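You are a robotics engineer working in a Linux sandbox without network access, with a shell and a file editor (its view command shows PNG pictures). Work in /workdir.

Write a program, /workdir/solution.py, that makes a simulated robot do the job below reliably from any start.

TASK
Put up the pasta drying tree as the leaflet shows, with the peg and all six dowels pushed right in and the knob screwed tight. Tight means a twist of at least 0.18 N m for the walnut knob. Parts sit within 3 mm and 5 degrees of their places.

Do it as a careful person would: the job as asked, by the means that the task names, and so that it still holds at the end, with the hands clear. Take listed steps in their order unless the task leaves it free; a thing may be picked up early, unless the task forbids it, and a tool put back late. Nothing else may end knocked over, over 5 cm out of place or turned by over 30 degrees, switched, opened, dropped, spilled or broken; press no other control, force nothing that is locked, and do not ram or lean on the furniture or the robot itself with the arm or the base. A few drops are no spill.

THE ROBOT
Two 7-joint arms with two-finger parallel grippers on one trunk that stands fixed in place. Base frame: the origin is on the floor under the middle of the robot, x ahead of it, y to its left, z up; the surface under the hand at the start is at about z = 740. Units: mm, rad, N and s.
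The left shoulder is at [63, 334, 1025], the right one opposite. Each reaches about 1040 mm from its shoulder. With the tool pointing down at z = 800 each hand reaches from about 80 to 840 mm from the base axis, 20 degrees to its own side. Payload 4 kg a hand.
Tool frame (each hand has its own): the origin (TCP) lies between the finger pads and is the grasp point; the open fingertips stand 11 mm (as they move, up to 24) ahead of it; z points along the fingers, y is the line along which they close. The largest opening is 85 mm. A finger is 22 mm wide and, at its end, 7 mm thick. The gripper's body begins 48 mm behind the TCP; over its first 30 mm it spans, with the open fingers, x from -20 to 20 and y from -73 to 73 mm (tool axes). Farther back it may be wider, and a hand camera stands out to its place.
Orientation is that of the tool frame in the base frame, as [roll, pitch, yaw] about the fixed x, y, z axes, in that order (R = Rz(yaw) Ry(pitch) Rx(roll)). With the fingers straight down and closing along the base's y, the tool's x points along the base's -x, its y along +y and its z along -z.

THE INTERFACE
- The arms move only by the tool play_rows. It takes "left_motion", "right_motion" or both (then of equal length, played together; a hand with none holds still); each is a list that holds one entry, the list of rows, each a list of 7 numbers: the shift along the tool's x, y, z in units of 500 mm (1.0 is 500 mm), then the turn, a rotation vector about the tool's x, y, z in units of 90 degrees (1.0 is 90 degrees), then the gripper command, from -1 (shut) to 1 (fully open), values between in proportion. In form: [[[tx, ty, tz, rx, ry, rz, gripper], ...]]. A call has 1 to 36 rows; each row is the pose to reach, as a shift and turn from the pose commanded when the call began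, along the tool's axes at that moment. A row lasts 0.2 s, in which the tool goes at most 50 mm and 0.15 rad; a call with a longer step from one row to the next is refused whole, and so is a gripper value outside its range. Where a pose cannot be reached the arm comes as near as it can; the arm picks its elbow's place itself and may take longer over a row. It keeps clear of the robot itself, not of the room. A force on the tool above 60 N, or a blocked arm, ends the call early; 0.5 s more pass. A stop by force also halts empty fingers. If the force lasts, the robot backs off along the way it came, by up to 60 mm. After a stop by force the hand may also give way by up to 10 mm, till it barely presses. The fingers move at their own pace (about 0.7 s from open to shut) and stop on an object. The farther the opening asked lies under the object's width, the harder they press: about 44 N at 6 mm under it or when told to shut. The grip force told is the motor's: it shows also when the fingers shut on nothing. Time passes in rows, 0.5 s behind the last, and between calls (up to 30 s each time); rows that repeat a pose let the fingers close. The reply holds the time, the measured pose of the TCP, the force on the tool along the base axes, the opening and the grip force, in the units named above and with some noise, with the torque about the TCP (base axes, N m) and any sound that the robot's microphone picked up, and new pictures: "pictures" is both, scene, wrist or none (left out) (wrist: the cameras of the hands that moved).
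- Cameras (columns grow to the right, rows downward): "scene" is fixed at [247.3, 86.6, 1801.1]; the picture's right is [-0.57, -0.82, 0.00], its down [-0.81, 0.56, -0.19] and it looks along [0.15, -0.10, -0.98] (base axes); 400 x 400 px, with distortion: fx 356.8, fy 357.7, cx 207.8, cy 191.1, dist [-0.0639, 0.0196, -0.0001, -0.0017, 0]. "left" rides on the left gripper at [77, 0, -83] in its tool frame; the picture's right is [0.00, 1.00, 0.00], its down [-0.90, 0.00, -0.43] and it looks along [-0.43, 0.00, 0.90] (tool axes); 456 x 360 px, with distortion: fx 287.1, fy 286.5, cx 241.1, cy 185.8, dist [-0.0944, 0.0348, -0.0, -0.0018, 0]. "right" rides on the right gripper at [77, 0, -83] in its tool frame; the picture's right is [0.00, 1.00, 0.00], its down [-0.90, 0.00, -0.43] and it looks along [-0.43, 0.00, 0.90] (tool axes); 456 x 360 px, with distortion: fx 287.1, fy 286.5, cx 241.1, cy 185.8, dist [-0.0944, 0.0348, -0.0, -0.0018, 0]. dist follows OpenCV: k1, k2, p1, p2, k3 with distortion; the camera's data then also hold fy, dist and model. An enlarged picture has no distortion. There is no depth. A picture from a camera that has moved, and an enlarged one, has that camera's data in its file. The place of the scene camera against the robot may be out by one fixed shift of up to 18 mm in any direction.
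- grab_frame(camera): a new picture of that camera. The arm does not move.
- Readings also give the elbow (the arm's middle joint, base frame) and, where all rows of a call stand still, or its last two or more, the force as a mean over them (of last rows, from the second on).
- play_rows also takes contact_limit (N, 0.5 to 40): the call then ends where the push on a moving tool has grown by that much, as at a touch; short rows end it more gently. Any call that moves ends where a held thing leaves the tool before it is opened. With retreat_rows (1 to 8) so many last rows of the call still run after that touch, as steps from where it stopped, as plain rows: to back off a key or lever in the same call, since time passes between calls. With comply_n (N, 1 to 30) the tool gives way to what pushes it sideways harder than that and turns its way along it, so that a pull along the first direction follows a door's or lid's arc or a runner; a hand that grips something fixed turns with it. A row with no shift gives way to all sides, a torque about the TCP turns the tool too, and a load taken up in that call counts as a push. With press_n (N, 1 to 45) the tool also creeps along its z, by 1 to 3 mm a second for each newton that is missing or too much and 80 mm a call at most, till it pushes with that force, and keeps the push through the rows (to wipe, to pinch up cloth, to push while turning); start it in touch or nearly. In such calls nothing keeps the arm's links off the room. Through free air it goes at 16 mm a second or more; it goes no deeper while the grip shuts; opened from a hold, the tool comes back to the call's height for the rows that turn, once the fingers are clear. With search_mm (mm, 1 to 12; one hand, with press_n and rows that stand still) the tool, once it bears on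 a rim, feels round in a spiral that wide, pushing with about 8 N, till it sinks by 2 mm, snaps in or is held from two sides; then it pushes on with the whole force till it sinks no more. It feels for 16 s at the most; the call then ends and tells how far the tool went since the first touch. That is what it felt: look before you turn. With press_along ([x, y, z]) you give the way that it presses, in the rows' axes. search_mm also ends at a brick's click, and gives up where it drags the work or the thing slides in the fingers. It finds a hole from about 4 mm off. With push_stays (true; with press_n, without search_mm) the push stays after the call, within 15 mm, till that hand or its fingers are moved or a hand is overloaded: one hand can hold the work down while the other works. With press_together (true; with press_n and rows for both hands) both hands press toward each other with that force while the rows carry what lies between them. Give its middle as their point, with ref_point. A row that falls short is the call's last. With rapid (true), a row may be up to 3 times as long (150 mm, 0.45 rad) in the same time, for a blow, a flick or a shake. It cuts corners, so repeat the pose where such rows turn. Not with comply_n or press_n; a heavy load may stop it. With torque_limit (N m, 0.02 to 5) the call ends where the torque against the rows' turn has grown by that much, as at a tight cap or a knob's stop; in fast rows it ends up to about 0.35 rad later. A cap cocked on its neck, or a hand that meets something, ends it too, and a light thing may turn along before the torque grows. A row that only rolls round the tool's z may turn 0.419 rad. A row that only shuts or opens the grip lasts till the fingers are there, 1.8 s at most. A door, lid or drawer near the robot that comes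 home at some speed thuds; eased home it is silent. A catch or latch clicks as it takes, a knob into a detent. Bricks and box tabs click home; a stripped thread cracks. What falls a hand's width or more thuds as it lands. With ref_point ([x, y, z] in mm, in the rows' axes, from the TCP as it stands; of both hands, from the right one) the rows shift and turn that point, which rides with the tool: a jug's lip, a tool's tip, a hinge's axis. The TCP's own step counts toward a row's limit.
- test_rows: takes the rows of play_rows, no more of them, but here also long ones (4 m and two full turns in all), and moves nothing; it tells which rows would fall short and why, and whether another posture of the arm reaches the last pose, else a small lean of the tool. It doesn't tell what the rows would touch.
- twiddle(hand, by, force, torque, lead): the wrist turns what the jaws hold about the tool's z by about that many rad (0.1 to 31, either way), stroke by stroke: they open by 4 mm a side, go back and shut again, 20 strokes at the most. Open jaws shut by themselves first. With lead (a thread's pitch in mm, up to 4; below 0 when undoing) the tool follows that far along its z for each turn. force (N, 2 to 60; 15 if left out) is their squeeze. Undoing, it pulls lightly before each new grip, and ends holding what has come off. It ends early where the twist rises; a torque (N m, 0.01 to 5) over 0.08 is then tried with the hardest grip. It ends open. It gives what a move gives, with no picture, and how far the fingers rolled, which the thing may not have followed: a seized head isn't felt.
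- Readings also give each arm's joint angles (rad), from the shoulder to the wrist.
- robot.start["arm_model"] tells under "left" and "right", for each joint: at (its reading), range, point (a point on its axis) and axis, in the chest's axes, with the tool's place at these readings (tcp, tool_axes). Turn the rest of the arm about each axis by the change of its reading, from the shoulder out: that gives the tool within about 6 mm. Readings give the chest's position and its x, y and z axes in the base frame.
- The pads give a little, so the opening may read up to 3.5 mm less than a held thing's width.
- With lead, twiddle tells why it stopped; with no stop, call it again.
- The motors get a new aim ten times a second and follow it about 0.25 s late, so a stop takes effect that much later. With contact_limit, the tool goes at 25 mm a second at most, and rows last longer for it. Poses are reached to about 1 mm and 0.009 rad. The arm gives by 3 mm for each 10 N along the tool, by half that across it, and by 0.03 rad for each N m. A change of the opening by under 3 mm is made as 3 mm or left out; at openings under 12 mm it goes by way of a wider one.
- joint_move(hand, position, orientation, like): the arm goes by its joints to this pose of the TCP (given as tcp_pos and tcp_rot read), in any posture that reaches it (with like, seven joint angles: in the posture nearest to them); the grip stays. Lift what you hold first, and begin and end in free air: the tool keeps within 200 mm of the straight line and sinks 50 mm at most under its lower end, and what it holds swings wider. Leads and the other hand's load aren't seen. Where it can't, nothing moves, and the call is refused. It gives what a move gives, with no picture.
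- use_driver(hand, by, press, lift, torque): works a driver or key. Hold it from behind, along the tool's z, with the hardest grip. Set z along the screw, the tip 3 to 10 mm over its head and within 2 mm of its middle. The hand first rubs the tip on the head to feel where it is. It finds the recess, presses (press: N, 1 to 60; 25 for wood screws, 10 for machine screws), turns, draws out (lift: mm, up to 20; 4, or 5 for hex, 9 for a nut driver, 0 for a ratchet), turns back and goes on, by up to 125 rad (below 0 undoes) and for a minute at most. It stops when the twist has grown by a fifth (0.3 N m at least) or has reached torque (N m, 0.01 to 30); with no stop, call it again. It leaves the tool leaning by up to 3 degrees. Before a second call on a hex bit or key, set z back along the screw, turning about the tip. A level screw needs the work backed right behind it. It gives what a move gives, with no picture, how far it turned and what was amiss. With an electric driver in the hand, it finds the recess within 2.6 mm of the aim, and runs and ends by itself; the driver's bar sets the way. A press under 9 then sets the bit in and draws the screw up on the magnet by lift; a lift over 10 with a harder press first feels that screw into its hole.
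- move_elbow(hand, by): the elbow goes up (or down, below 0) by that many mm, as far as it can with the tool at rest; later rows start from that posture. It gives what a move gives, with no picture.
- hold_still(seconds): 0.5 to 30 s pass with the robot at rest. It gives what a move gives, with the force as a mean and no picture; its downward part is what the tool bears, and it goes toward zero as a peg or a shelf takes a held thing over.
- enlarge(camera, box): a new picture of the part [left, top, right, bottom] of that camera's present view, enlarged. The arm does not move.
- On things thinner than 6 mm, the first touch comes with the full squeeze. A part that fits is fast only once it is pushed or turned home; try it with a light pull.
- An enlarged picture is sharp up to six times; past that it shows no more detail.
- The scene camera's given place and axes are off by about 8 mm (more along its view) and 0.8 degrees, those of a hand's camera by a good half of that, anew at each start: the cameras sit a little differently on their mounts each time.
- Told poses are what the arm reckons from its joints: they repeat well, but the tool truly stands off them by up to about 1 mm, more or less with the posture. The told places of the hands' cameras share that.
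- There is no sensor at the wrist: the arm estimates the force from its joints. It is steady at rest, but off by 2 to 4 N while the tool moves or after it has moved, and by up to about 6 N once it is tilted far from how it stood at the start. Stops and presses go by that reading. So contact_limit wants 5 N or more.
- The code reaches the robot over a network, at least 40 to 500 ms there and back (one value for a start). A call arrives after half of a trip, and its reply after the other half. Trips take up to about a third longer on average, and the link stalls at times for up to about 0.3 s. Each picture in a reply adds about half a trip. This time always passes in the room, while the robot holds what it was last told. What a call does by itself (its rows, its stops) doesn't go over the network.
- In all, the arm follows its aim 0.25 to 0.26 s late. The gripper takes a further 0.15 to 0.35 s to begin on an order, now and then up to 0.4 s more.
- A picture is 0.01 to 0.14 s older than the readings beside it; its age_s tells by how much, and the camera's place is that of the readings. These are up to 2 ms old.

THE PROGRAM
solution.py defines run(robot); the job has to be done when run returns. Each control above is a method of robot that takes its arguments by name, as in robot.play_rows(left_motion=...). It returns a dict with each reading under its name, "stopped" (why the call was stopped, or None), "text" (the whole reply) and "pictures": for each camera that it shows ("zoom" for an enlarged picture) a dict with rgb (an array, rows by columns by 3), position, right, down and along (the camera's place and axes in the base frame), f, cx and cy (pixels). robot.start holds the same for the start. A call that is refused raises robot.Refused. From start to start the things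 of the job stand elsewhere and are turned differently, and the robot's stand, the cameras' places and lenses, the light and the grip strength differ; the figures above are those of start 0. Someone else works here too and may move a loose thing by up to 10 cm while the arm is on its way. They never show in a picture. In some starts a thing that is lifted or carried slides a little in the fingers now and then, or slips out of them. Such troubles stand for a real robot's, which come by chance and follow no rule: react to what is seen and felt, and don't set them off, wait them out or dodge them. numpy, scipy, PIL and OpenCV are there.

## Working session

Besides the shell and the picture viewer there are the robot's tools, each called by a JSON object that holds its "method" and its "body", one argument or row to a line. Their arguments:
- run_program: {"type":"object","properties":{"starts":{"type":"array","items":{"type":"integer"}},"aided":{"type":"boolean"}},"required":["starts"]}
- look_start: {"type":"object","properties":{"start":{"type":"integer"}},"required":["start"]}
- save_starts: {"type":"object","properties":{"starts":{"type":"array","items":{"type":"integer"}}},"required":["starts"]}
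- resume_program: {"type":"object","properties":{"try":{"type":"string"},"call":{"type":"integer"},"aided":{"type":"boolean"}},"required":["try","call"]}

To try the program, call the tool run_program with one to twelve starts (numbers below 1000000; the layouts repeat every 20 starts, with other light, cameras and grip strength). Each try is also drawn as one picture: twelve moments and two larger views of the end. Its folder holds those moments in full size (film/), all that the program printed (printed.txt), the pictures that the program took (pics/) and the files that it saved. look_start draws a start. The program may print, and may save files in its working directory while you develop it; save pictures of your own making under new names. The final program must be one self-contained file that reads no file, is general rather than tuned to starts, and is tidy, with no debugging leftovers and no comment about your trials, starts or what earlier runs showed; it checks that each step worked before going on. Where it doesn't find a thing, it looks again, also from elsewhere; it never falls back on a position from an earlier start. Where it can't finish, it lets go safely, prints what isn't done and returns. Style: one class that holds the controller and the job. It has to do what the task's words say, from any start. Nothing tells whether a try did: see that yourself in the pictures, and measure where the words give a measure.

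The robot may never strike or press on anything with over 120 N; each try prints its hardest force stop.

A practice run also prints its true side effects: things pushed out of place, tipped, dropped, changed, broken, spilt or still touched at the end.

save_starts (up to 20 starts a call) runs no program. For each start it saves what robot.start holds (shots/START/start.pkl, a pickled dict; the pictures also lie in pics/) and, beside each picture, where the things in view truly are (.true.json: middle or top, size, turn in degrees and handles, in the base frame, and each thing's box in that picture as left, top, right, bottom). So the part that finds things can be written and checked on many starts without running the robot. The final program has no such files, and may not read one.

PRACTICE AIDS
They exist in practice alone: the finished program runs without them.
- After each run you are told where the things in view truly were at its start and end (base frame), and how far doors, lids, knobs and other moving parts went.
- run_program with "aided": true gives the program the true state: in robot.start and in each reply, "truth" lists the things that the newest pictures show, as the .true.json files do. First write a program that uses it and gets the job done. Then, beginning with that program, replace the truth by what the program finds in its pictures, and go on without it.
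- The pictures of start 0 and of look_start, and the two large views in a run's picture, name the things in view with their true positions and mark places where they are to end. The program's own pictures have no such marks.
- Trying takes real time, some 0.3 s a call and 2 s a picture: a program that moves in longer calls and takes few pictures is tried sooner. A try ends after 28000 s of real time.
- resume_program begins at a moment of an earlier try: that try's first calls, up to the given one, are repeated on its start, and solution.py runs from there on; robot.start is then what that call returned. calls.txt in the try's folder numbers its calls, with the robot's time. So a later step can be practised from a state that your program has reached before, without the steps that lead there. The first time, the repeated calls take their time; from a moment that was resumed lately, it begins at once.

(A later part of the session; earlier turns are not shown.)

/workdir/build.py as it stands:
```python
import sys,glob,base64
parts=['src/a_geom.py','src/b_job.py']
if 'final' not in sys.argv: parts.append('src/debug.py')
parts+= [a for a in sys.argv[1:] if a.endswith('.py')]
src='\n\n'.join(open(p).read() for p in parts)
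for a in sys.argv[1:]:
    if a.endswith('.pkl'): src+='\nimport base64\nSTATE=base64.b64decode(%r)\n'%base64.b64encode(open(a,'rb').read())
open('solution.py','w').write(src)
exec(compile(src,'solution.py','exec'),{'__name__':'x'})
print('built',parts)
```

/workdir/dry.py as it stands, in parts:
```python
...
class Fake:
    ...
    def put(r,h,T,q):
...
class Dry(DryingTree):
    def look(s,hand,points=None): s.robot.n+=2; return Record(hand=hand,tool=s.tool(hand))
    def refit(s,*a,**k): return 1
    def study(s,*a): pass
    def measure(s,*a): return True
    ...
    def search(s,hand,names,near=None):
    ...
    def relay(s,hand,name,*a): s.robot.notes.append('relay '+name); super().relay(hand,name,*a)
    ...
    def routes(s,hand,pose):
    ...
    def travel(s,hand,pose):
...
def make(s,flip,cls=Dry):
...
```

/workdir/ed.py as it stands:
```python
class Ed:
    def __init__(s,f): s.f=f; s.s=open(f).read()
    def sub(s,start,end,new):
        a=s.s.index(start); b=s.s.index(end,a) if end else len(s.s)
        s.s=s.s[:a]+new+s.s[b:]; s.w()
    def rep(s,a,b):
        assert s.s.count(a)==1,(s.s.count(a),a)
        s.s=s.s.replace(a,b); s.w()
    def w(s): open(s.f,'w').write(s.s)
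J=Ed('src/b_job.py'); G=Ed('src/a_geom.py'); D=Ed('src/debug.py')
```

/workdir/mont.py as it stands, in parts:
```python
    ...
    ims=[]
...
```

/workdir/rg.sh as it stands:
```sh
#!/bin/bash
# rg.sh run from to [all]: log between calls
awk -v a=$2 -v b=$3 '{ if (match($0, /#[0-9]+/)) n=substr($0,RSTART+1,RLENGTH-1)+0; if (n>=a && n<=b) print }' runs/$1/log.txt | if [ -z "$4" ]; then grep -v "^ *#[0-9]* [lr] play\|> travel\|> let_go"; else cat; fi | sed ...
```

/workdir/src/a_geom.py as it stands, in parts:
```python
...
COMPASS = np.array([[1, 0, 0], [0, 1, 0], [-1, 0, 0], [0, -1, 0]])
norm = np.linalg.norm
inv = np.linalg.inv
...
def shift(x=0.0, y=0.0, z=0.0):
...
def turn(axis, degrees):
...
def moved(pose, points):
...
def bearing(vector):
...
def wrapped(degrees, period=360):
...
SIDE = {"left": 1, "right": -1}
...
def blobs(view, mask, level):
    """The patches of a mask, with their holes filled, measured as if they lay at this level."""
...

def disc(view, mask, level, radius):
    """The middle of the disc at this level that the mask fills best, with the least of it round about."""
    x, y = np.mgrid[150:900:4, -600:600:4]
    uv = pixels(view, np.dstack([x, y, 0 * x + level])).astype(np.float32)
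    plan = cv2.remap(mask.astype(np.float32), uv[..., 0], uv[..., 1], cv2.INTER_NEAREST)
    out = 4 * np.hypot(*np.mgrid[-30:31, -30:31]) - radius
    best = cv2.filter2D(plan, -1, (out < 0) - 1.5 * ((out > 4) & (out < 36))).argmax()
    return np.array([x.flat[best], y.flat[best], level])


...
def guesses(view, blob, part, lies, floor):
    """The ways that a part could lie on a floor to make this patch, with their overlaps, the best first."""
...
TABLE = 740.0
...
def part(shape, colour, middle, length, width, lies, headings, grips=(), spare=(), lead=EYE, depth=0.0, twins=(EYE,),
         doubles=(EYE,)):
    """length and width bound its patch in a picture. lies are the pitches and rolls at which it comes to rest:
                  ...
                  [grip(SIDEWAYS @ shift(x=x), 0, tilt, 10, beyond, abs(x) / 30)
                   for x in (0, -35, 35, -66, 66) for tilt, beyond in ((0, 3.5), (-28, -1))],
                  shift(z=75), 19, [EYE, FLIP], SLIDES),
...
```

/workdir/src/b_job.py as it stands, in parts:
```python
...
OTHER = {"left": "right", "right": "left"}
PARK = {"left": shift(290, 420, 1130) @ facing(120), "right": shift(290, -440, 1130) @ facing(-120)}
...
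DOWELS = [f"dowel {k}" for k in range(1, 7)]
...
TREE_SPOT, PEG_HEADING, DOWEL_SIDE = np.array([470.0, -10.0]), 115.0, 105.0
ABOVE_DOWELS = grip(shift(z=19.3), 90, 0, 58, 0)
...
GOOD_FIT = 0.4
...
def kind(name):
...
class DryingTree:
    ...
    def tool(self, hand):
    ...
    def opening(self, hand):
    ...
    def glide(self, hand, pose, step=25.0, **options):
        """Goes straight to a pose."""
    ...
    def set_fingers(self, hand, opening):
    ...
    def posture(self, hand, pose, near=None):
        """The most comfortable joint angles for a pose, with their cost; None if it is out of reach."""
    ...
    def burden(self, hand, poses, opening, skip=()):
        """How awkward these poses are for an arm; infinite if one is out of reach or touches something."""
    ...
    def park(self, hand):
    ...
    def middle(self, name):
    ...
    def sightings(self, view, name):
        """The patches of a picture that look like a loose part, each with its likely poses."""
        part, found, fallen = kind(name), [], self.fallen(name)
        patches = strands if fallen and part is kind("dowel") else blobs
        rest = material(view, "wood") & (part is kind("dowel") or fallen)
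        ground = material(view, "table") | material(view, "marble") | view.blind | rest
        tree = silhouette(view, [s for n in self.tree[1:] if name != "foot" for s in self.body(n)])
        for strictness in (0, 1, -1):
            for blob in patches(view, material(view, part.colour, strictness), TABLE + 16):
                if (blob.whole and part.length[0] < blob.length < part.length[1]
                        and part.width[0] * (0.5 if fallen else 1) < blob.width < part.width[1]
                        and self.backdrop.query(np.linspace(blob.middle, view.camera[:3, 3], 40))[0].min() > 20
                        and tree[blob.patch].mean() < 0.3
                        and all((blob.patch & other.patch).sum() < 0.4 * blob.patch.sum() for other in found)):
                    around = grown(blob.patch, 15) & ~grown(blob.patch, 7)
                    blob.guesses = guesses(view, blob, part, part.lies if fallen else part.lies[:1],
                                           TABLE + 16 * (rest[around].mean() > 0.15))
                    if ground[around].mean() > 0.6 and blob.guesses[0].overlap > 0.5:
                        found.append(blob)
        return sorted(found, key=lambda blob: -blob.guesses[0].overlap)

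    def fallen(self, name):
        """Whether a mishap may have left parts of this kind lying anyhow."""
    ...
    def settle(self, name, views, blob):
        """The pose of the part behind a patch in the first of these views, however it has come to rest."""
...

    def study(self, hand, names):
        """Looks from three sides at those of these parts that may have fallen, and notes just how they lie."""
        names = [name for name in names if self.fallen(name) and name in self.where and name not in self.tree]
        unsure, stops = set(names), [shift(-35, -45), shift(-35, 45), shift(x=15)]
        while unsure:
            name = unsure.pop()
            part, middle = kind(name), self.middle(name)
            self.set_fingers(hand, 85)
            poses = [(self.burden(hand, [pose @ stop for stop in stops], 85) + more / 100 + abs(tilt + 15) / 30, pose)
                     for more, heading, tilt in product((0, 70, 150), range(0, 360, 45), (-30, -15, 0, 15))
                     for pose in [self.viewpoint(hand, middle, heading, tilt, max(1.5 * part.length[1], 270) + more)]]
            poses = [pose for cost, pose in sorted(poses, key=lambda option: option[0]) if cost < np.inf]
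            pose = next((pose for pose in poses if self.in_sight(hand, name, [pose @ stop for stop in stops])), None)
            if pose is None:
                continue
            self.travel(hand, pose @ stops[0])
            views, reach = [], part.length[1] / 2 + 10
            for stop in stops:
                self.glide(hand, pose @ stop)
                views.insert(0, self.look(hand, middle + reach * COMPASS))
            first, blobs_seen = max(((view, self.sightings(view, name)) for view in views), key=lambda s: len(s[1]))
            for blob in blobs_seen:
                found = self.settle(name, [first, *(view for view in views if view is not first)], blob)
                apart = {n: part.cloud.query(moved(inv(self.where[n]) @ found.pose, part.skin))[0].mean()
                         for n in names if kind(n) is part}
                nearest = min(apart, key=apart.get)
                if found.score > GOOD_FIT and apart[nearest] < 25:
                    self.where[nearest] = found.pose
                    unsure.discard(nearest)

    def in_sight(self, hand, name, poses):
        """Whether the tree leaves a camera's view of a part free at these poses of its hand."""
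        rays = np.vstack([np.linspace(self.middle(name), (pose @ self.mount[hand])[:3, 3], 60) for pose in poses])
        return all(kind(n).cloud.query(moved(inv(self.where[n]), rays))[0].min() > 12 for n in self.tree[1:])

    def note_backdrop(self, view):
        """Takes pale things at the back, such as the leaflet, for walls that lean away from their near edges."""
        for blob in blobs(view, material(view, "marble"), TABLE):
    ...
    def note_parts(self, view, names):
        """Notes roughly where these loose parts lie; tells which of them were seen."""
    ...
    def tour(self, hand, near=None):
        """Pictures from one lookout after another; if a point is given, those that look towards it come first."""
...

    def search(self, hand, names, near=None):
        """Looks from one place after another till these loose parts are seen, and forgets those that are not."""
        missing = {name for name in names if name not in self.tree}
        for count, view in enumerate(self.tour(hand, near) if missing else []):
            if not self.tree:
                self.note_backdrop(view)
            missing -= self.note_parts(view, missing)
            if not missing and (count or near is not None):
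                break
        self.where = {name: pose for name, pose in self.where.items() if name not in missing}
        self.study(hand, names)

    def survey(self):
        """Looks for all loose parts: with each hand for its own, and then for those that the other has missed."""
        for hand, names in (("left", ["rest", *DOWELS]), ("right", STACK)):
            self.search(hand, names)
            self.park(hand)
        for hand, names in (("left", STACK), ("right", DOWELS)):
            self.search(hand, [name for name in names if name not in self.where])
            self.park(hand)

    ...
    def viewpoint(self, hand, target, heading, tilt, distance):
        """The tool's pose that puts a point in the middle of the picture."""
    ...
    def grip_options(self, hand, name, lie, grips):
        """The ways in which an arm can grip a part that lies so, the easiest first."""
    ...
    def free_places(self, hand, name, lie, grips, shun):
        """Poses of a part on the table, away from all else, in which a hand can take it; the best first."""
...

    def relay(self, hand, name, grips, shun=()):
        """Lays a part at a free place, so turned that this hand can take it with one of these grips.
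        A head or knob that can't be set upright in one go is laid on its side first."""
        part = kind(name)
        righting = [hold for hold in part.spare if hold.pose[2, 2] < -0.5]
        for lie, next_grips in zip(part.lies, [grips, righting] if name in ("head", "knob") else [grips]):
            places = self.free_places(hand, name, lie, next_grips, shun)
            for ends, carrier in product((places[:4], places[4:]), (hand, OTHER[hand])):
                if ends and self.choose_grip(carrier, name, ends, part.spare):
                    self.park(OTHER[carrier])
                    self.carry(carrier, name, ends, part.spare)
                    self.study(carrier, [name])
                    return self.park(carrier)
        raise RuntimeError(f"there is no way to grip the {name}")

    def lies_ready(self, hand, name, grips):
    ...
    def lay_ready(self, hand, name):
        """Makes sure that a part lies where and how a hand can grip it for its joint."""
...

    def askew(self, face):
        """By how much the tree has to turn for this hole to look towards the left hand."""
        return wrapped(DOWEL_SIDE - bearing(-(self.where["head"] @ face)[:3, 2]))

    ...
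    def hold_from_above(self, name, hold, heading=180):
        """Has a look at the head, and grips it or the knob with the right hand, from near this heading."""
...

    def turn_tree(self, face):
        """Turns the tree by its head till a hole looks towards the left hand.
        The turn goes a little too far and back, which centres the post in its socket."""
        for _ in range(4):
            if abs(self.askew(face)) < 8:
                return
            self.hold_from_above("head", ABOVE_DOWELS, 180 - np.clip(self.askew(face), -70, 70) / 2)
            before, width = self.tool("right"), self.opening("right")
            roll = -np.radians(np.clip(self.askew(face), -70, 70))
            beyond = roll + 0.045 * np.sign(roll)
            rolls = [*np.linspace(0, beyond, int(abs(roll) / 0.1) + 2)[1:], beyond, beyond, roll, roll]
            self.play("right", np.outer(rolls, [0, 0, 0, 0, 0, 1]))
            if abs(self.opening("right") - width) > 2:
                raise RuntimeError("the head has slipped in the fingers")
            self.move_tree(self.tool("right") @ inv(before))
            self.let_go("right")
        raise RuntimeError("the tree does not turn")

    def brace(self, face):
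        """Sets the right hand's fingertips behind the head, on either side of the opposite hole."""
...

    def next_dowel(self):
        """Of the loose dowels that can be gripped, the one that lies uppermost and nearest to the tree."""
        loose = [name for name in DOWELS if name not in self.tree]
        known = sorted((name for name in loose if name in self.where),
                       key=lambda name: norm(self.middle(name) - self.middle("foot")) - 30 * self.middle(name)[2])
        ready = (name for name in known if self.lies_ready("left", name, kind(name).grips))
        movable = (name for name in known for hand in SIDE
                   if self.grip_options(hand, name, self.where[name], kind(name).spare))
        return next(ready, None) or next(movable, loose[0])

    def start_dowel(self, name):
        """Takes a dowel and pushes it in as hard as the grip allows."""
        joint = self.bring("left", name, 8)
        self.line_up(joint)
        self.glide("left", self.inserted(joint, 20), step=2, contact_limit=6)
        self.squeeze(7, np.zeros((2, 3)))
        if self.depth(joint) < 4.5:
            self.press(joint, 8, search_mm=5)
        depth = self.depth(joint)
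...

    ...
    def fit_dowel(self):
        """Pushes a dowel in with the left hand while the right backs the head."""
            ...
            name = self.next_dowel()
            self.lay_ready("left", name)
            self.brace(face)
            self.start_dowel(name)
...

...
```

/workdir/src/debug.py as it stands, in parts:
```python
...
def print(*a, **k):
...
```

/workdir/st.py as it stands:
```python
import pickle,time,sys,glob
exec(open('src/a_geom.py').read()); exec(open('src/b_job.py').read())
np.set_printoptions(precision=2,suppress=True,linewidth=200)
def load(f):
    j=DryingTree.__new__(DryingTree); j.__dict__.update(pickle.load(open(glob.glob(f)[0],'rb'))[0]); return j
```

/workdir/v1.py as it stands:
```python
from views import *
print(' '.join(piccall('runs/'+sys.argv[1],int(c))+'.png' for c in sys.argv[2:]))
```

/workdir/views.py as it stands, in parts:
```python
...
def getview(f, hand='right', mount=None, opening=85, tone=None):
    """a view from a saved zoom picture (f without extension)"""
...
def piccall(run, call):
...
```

```bash
cd /workdir && W=170 ./rg.sh 033_start3 970 1251 | grep -v "fit #\|depth\|squeeze" | head -70
```

```text
> fit_dowel() #976
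> turn_tree([-29.   0.  13.]) #976
> hold_tree(right, [434.3 -26.6 995.3], 58) #981
> brace([-29.   0.  13.]) #987
> start_dowel(dowel 4) #995
> bring(left, dowel 4, 8) #995
> pick(left, dowel 4, .., ..) #995
> line_up(..) #1008
> finish_dowel() #1022
> fit_dowel() #1026
> turn_tree([-14.5 -25.1  13. ]) #1026
> hold_tree(right, [434.3 -26.8 995.5], 58) #1031
> relay(left, dowel 6, ..) #1037
!! there is no way to grip the dowel 6
Mishap: there is no way to grip the dowel 6. #1037
> take_stock() #1037
> free_hands() #1037
> find_tree() #1041
> survey() #1054
> search(left, ..) #1054
seen #1058 {'rest': [514.0, 259.0, 750.0]}
seen #1061 {}
seen #1064 {'dowel 6': [526.0, 67.0, 745.0]}
> study(left, ..) #1064
settled #1076 dowel 6 score 0.84 at [522.6  66.8 744.7] axis [ 1.    0.08 -0.  ]
> search(right, ..) #1078
> study(right, ..) #1078
> search(left, ..) #1078
> study(left, ..) #1078
> search(right, ..) #1078
> study(right, ..) #1078
> fit_dowel() #1078
> turn_tree([-14.5 -25.1  13. ]) #1078
> relay(left, dowel 6, ..) #1078
!! there is no way to grip the dowel 6
Mishap: there is no way to grip the dowel 6. #1078
> take_stock() #1078
> free_hands() #1078
> find_tree() #1078
> survey() #1091
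> search(left, ..) #1091
seen #1095 {'rest': [514.0, 258.0, 750.0]}
seen #1098 {}
seen #1101 {'dowel 6': [522.0, 234.0, 761.0]}
> study(left, ..) #1101
> search(right, ..) #1113
> study(right, ..) #1113
> search(left, ..) #1113
> study(left, ..) #1113
> search(right, ..) #1113
> study(right, ..) #1113
> fit_dowel() #1113
> turn_tree([-14.5 -25.1  13. ]) #1113
> brace([-14.5 -25.1  13. ]) #1113
> start_dowel(dowel 6) #1119
> bring(left, dowel 6, 8) #1119
> pick(left, dowel 6, .., ..) #1119
> search(left, .., ..) #1124
seen #1128 {'dowel 6': [529.0, 63.0, 745.0], 'rest': [514.0, 258.0, 750.0]}
> study(left, ..) #1128
settled #1140 dowel 6 score 0.88 at [522.5  67.1 744.7] axis [1.   0.08 0.  ]
!! there is no way to grip the dowel 6
Mishap: there is no way to grip the dowel 6. #1140
> take_stock() #1140
> free_hands() #1140
> find_tree() #1146
> survey() #1159
> search(left, ..) #1159
seen #1163 {'dowel 6': [523.0, 231.0, 771.0], 'rest': [514.0, 259.0, 750.0]}
seen #1166 {}
```

```bash
cd /workdir && cp -r src src_bak_033 && cat > /tmp/e.py <<'E'
from ed import *
G.rep('''def disc(view, mask''','''def lumps(view, mask, level):
    """The patches of a mask, and the pieces of those that show a round part with another beside it."""
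    found = []
    for blob in blobs(view, mask, level):
        found.append(blob)
        _, radius, _, centre = cv2.minMaxLoc(cv2.distanceTransform(blob.patch.astype(np.uint8), cv2.DIST_L2, 5))
        core = cv2.circle(np.zeros(mask.shape, np.uint8), centre, round(1.2 * radius), 1, -1) > 0
        beside = [piece for piece in blobs(view, blob.patch & ~core, level) if piece.patch.sum() > 0.6 * radius ** 2]
        if beside and radius > 13 * view.f / moved(inv(view.camera), blob.middle)[2]:
            found += beside + blobs(view, blob.patch & core, level)
    return found


def disc(view, mask''')
G.rep('''for x in (0, -35, 35, -66, 66) for tilt, beyond in ((0, 3.5), (-28, -1))],''','''for x in (0, -35, 35, -66, 66) for tilt, beyond in ((0, 3.5), (-14, 1.5), (-28, -1), (-42, -3))],''')
J.rep('''        patches = strands if fallen and part is kind("dowel") else blobs
''','''        patches = strands if fallen and part is kind("dowel") else lumps if part.colour == "walnut" else blobs
''')
E
python3 /tmp/e.py; W=170 ./rg.sh 033_start7 0 2000 | grep -n "seen\|Mishap\|settled\|search\|study" | sed -n 1,70p
```

```text
4:> search(left, ..) #4
5:seen #8 {'dowel 1': [523.0, 301.0, 761.0], 'dowel 2': [502.0, 274.0, 761.0], 'dowel 3': [544.0, 328.0, 761.0], 'dowel 4': [563.0, 355.0, 761.0], 'dowel 5': [605.0, 409.0,
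6:seen #11 {}
7:> study(left, ..) #11
8:> search(right, ..) #12
9:seen #16 {'foot': [510.0, 50.0, 766.0], 'head': [396.0, -121.0, 753.0], 'knob': [408.0, -255.0, 754.0], 'peg': [335.0, -187.0, 748.0], 'post': [588.0, -219.0, 751.0]}
10:seen #19 {}
11:> study(right, ..) #19
12:> search(left, ..) #20
13:> study(left, ..) #20
14:> search(right, ..) #20
15:> study(right, ..) #20
44:Mishap: the post has left the fingers. #82
48:> search(left, ..) #84
49:seen #88 {'dowel 1': [522.0, 298.0, 761.0], 'dowel 2': [564.0, 352.0, 761.0], 'dowel 3': [504.0, 269.0, 761.0], 'dowel 4': [545.0, 323.0, 761.0], 'dowel 5': [606.0, 406.0
50:seen #91 {}
51:> study(left, ..) #91
52:> search(right, ..) #92
53:seen #96 {'foot': [511.0, 49.0, 766.0], 'head': [396.0, -122.0, 753.0], 'knob': [406.0, -257.0, 754.0], 'peg': [334.0, -189.0, 748.0], 'post': [568.0, -218.0, 751.0]}
54:seen #99 {}
55:> study(right, ..) #99
56:settled #110 post score 0.88 at [ 566. -220.  751.] axis [-0.13 -0.99 -0.01]
57:> search(left, ..) #111
58:> study(left, ..) #111
59:> search(right, ..) #111
60:> study(right, ..) #111
106:Mishap: the peg has left the fingers. #197
111:> search(left, ..) #209
112:seen #213 {'dowel 1': [502.0, 271.0, 761.0], 'dowel 2': [524.0, 297.0, 761.0], 'dowel 3': [544.0, 325.0, 761.0], 'dowel 4': [564.0, 352.0, 761.0], 'dowel 5': [604.0, 407.
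113:seen #216 {}
114:> study(left, ..) #216
115:> search(right, ..) #217
116:seen #221 {'head': [396.0, -123.0, 753.0]}
117:seen #224 {}
118:seen #227 {}
119:seen #230 {}
120:seen #233 {}
121:seen #236 {}
122:seen #239 {}
123:> study(right, ..) #239
124:> search(left, ..) #240
125:seen #244 {}
126:seen #247 {}
127:seen #250 {}
128:seen #253 {}
129:seen #256 {}
130:seen #259 {}
131:seen #262 {}
132:> study(left, ..) #262
133:> search(right, ..) #263
134:> study(right, ..) #263
136:> search(right, .., ..) #263
137:seen #267 {'peg': [99.0, -161.0, 755.0]}
138:> study(right, ..) #267
141:Mishap: there is no way to grip the peg. #278
146:> search(left, ..) #290
147:seen #294 {'dowel 1': [523.0, 297.0, 761.0], 'dowel 2': [564.0, 351.0, 761.0], 'dowel 3': [544.0, 324.0, 761.0], 'dowel 4': [503.0, 269.0, 761.0], 'dowel 5': [583.0, 380.
148:seen #297 {}
149:> study(left, ..) #297
150:> search(right, ..) #298
151:seen #302 {'head': [395.0, -123.0, 753.0]}
152:seen #305 {}
153:seen #308 {}
154:seen #311 {}
155:seen #314 {}
156:seen #317 {}
157:seen #320 {}
158:> study(right, ..) #320
159:> search(left, ..) #321
160:seen #325 {}
```

```bash
cd /workdir && cat > t13.py <<'E'
from views import *
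run='runs/033_start7'
j=load(run+'/state_*_end.pkl'); print(j.upset,j.tree)
for c in (16,19,221,224,227,230,233,236,239,267):
    v=getview(piccall(run,c),'right',j.mount['right'],tone=j.table_tone['right'])
    print(c,{n:[(b.middle[:2].round().tolist(),round(float(b.guesses[0].overlap),2)) for b in j.sightings(v,n)] for n in('peg','knob','head')})
E
python3 t13.py; python3 v1.py 033_start7 221 224 233 267; python3 mont.py 2 1.5 $(python3 v1.py 033_start7 221 224 233 267)
```

```text
{'peg', 'post'} ['foot', 'post']
16 {'peg': [([336.0, -183.0], 0.88)], 'knob': [([406.0, -258.0], 0.95)], 'head': [([395.0, -122.0], 0.94)]}
19 {'peg': [([338.0, -183.0], 0.89)], 'knob': [([406.0, -259.0], 0.97), ([340.0, -170.0], 0.64)], 'head': [([396.0, -122.0], 0.96)]}
221 {'peg': [([414.0, -224.0], 0.85)], 'knob': [([407.0, -255.0], 0.89)], 'head': [([395.0, -122.0], 0.94)]}
224 {'peg': [([417.0, -223.0], 0.84)], 'knob': [([407.0, -254.0], 0.86)], 'head': [([396.0, -122.0], 0.96)]}
227 {'peg': [([404.0, -230.0], 0.83)], 'knob': [([399.0, -263.0], 0.94)], 'head': [([390.0, -126.0], 0.94), ([403.0, -245.0], 0.55)]}
230 {'peg': [([408.0, -224.0], 0.83)], 'knob': [([400.0, -255.0], 0.93)], 'head': [([391.0, -121.0], 0.96)]}
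233 {'peg': [([422.0, -222.0], 0.56)], 'knob': [([406.0, -253.0], 0.85), ([422.0, -222.0], 0.61)], 'head': [([396.0, -122.0], 0.96)]}
236 {'peg': [([408.0, -218.0], 0.83), ([399.0, -251.0], 0.59)], 'knob': [([399.0, -251.0], 0.91)], 'head': [([391.0, -122.0], 0.96)]}
239 {'peg': [([404.0, -233.0], 0.83)], 'knob': [([399.0, -262.0], 0.89)], 'head': [([390.0, -126.0], 0.94)]}
267 {'peg': [([406.0, -220.0], 0.8), ([104.0, -155.0], 0.58), ([399.0, -253.0], 0.51)], 'knob': [([399.0, -254.0], 0.88)], 'head': [([391.0, -122.0], 0.96), ([404.0, -238.0], 0.58)]}
runs/033_start7/pics/263_zoom.png runs/033_start7/pics/267_zoom.png runs/033_start7/pics/276_zoom.png runs/033_start7/pics/312_zoom.png
```

View /workdir/view/a.png

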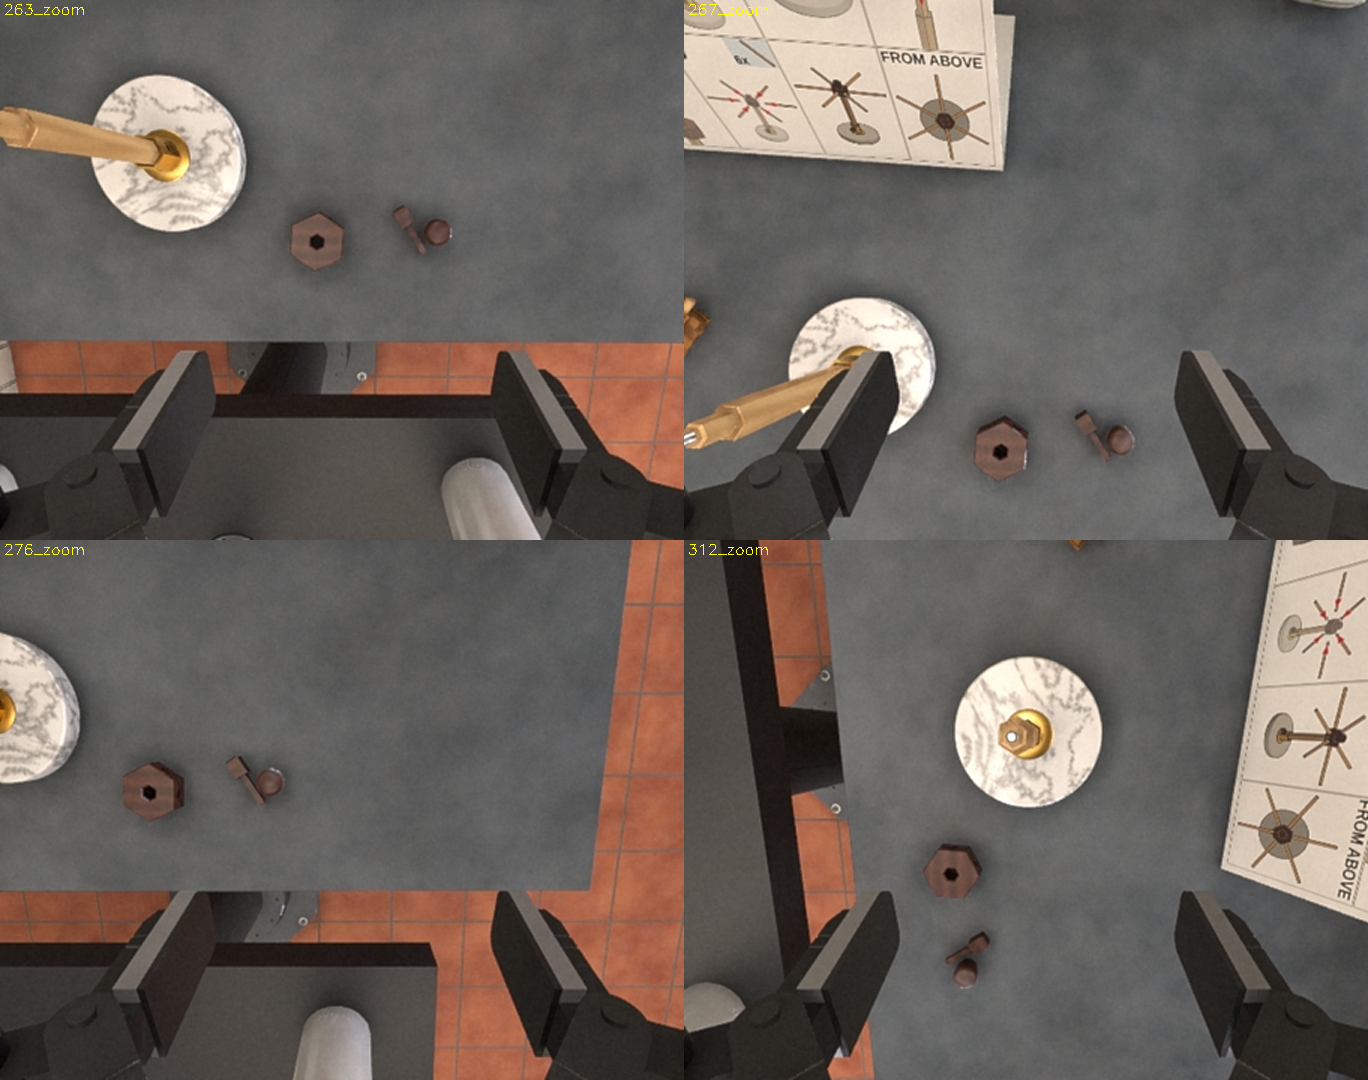

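```bash
cd /workdir && cat > /tmp/e.py <<'E'
from ed import *
J.sub('    def study(self, hand, names):','    def in_sight(','''    def study(self, hand, names):
        """Looks from three sides at those of these parts that may have fallen, and notes just how they lie.
        Tells which of them it could not make out."""
        names = [name for name in names if self.fallen(name)]
        unsure, stops = set(names), [shift(-35, -45), shift(-35, 45), shift(x=15)]
        for name in names:
            pose = self.vantage(hand, name, stops) if name in unsure else None
            if pose is None:
                continue
            part, middle, views = kind(name), self.middle(name), []
            self.travel(hand, pose @ stops[0])
            for stop in stops:
                self.glide(hand, pose @ stop)
                views.insert(0, self.look(hand, middle + (part.length[1] / 2 + 10) * COMPASS))
            first, blobs_seen = max(((view, self.sightings(view, name)) for view in views), key=lambda s: len(s[1]))
            for blob in blobs_seen:
                found = self.settle(name, [first, *(view for view in views if view is not first)], blob)
                apart = {n: part.cloud.query(moved(inv(self.where[n]) @ found.pose, part.skin))[0].mean()
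                         for n in names if kind(n) is part}
                nearest = min(apart, key=apart.get)
                if found.score > GOOD_FIT and apart[nearest] < 25:
                    self.where[nearest] = found.pose
                    unsure.discard(nearest)
        return unsure

    def vantage(self, hand, name, stops):
        """A free pose, with these stops round it, from which a loose part is in sight; None if there is none."""
        self.set_fingers(hand, 85)
        distance = max(1.5 * kind(name).length[1], 270)
        poses = [(self.burden(hand, [pose @ stop for stop in stops], 85) + more / 100 + abs(tilt + 15) / 30, pose)
                 for more, heading, tilt in product((0, 70, 150), range(0, 360, 45), (-30, -15, 0, 15))
                 for pose in [self.viewpoint(hand, self.middle(name), heading, tilt, distance + more)]]
        poses = [pose for cost, pose in sorted(poses, key=lambda option: option[0]) if cost < np.inf]
        return next((pose for pose in poses if self.in_sight(hand, name, [pose @ stop for stop in stops])
                     and next(self.routes(hand, pose @ stops[0]), None)), None)

''')
J.sub('    def search(self, hand, names, near=None):','    def survey(','''    def search(self, hand, names, near=None):
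        """Looks from one place after another till these loose parts are seen, and forgets those that are not.
        A sighting that a closer look does not bear out counts only if no better one is had."""
        missing, glimpses = {name for name in names if name not in self.tree}, {}
        for count, view in enumerate(self.tour(hand, near) if missing else []):
            if not self.tree:
                self.note_backdrop(view)
            seen = self.note_parts(view, missing)
            unsure = self.study(hand, sorted(seen))
            glimpses.update({name: self.where[name] for name in unsure})
            missing -= seen - unsure
            if not missing and (count or near is not None):
                break
        self.where = {name: pose for name, pose in self.where.items() if name not in missing}
        self.where.update({name: pose for name, pose in glimpses.items() if name in missing})

''')
J.rep('''                if (blob.whole and part.length[0]''','''                if (blob.whole and blob.middle[0] > 180 and part.length[0]''')
J.rep('''    def askew(self, face):
        """By how much the tree has to turn for this hole to look towards the left hand."""
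        return wrapped(DOWEL_SIDE - bearing''','''    def askew(self, face, side=DOWEL_SIDE):
        """By how much the tree has to turn for this hole to look towards a side, by default the left hand's."""
        return wrapped(side - bearing''')
J.sub('    def turn_tree(self, face):','            beyond = roll','''    def turn_tree(self, face, side=DOWEL_SIDE):
        """Turns the tree by its head till a hole looks towards a side.
        The turn goes a little too far and back, which centres the post in its socket."""
        for _ in range(5):
            if abs(self.askew(face, side)) < 8:
                return
            self.hold_from_above("head", ABOVE_DOWELS, 180 - np.clip(self.askew(face, side), -70, 70) / 2)
            before, width = self.tool("right"), self.opening("right")
            roll = -np.radians(np.clip(self.askew(face, side), -70, 70))
''')
J.sub('    def next_dowel(self):','    def start_dowel(','''    def movable(self, name):
        return any(self.grip_options(hand, name, self.where[name], kind(name).spare) for hand in SIDE)

    def next_dowel(self):
        """Of the loose dowels that can be gripped, one that the tree will overhang, or else the uppermost."""
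        def rank(name):
            distance = norm((self.middle(name) - self.middle("foot"))[:2])
            return distance > 200, distance - 30 * self.middle(name)[2]

        loose = [name for name in DOWELS if name not in self.tree]
        known = sorted((name for name in loose if name in self.where), key=rank)
        ready = (name for name in known if self.lies_ready("left", name, kind(name).grips)
                 or not rank(name)[0] and self.movable(name))
        return next(ready, None) or next(filter(self.movable, known), (known or loose)[0])

    def clear_dowel(self, name, face):
        """Makes sure that a dowel lies ready. If it is out of reach under the tree, the empty hole is turned
        over it meanwhile."""
        if name in self.where and not self.movable(name):
            self.turn_tree(face, bearing(self.middle(name) - self.middle("foot")))
            self.park("right")
            self.relay("left", name, kind(name).grips, [self.middle("foot") + 170 * np.array(
                [turn("z", angle)[:3, 0] for angle in range(0, 360, 20)])])
            self.turn_tree(face)
        self.lay_ready("left", name)

''')
J.rep('''            self.lay_ready("left", name)
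            self.brace(face)''','''            self.clear_dowel(name, face)
            self.brace(face)''')
E
python3 /tmp/e.py; sed -i 's/    def study(s,\*a): pass/    def study(s,*a): return set()/' dry.py
cat > t12.py <<'E'
from dry import *
for s,pos,hd in ((3,(522.6,66.8),4.6),(16,(390,136),-5),(19,(502,56),8.6),(3,(330,-26),90),(3,(434,-125),0),(3,(530,-26),90),(3,(500,-95),45)):
    k=load(f'runs/033_start{s}/state_*_end.pkl')
    j=make(s,1); j.where=k.where; j.tree=k.tree; j.upset={'dowel'}; j.backdrop=k.backdrop
    for h in SIDE: j.robot.put(h,PARK[h],j.posture(h,PARK[h]).joints)
    n=[n for n in DOWELS if n not in j.tree][0]
    j.where[n]=shift(*pos,TABLE)@turn('z',hd)@kind(n).lies[0]
    print(s,pos,j.movable(n),end=' ')
    try: j.fit_dowel(); print('OK',j.robot.n,j.robot.notes)
    except RuntimeError as e: print(e,j.robot.notes)
E
python3 t12.py
```

```text
3 (522.6, 66.8) False OK 80 ['relay dowel 6', 'dowel 6 toll']
16 (390, 136) True OK 62 ['relay dowel 3', 'left slack -2 to [475. 129. 826.] (10)', 'dowel 3 toll', 'dowel 3 toll']
19 (502, 56) True OK 91 ['relay dowel 6', 'dowel 6 toll', 'dowel 6 toll']
3 (330, -26) True OK 63 ['relay dowel 6', 'dowel 6 toll', 'left slack -4 to [627. 373. 791.] (10)', 'dowel 6 toll']
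3 (434, -125) True OK 63 ['relay dowel 6', 'dowel 6 toll', 'right slack -10 to [353. 393. 791.] (10)', 'dowel 6 toll']
3 (530, -26) True there is no way to grip the dowel 6 ['relay dowel 6']
3 (500, -95) True there is no way to grip the dowel 6 ['relay dowel 6']
```

```bash
cd /workdir && cat > /tmp/e.py <<'E'
from ed import *
J.sub('    def relay(self, hand','            for ends, carrier in','''    def relay(self, hand, name, grips, shun=()):
        """Lays a part at a free place, so turned that this hand can take it with one of these grips. If that
        can't be done in one go, a head or knob is laid on its side first, or the part on the other hand's side."""
        part = kind(name)
        righting = [hold for hold in part.spare if hold.pose[2, 2] < -0.5]
        on_side = [(hand, part.lies[1], righting)] if name in ("head", "knob") else []
        for taker, lie, holds in [(hand, part.lies[0], grips), *on_side, (OTHER[hand], part.lies[0], part.spare)]:
            places = self.free_places(taker, name, lie, holds, shun)
''')
E
python3 /tmp/e.py; time python3 t12.py
```

```text
3 (522.6, 66.8) False OK 80 ['relay dowel 6', 'dowel 6 toll']
16 (390, 136) True OK 62 ['relay dowel 3', 'left slack -2 to [475. 129. 826.] (10)', 'dowel 3 toll', 'dowel 3 toll']
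19 (502, 56) True OK 91 ['relay dowel 6', 'dowel 6 toll', 'dowel 6 toll']
3 (330, -26) True OK 63 ['relay dowel 6', 'dowel 6 toll', 'left slack -4 to [627. 373. 791.] (10)', 'dowel 6 toll']
3 (434, -125) True OK 63 ['relay dowel 6', 'dowel 6 toll', 'right slack -10 to [353. 393. 791.] (10)', 'dowel 6 toll']
3 (530, -26) True OK 79 ['relay dowel 6', 'dowel 6 toll', 'relay dowel 6', 'left slack -13 to [ 597. -175.  827.] (10)', 'left slack -4 to [597. 425. 793.] (10)', 'dowel 6 toll']
3 (500, -95) True there is no way to grip the dowel 6 ['relay dowel 6']
real	2m33.685s
user	2m32.479s
sys	0m0.180s
```

```bash
cd /workdir && sed -i 's/^LIMIT = .*/LIMIT = [1500, 9]/' src/debug.py && python3 build.py && (bash dryall.sh 1 0 19 > dry_034.txt 2>&1 &) ; cat dryall.sh; nproc
```

```text
built ['src/a_geom.py', 'src/b_job.py', 'src/debug.py']
export OMP_NUM_THREADS=1 OPENBLAS_NUM_THREADS=1
python3 dry.py $1 $(seq $2 2 $3) > d_a.txt 2>&1 &
python3 dry.py $1 $(seq $(($2+1)) 2 $3) > d_b.txt 2>&1; wait; cat d_a.txt d_b.txt | sort -n | sed 's/The tree is up./OK/; s/, dowel [0-9]//g' | cut -c1-260
2
```

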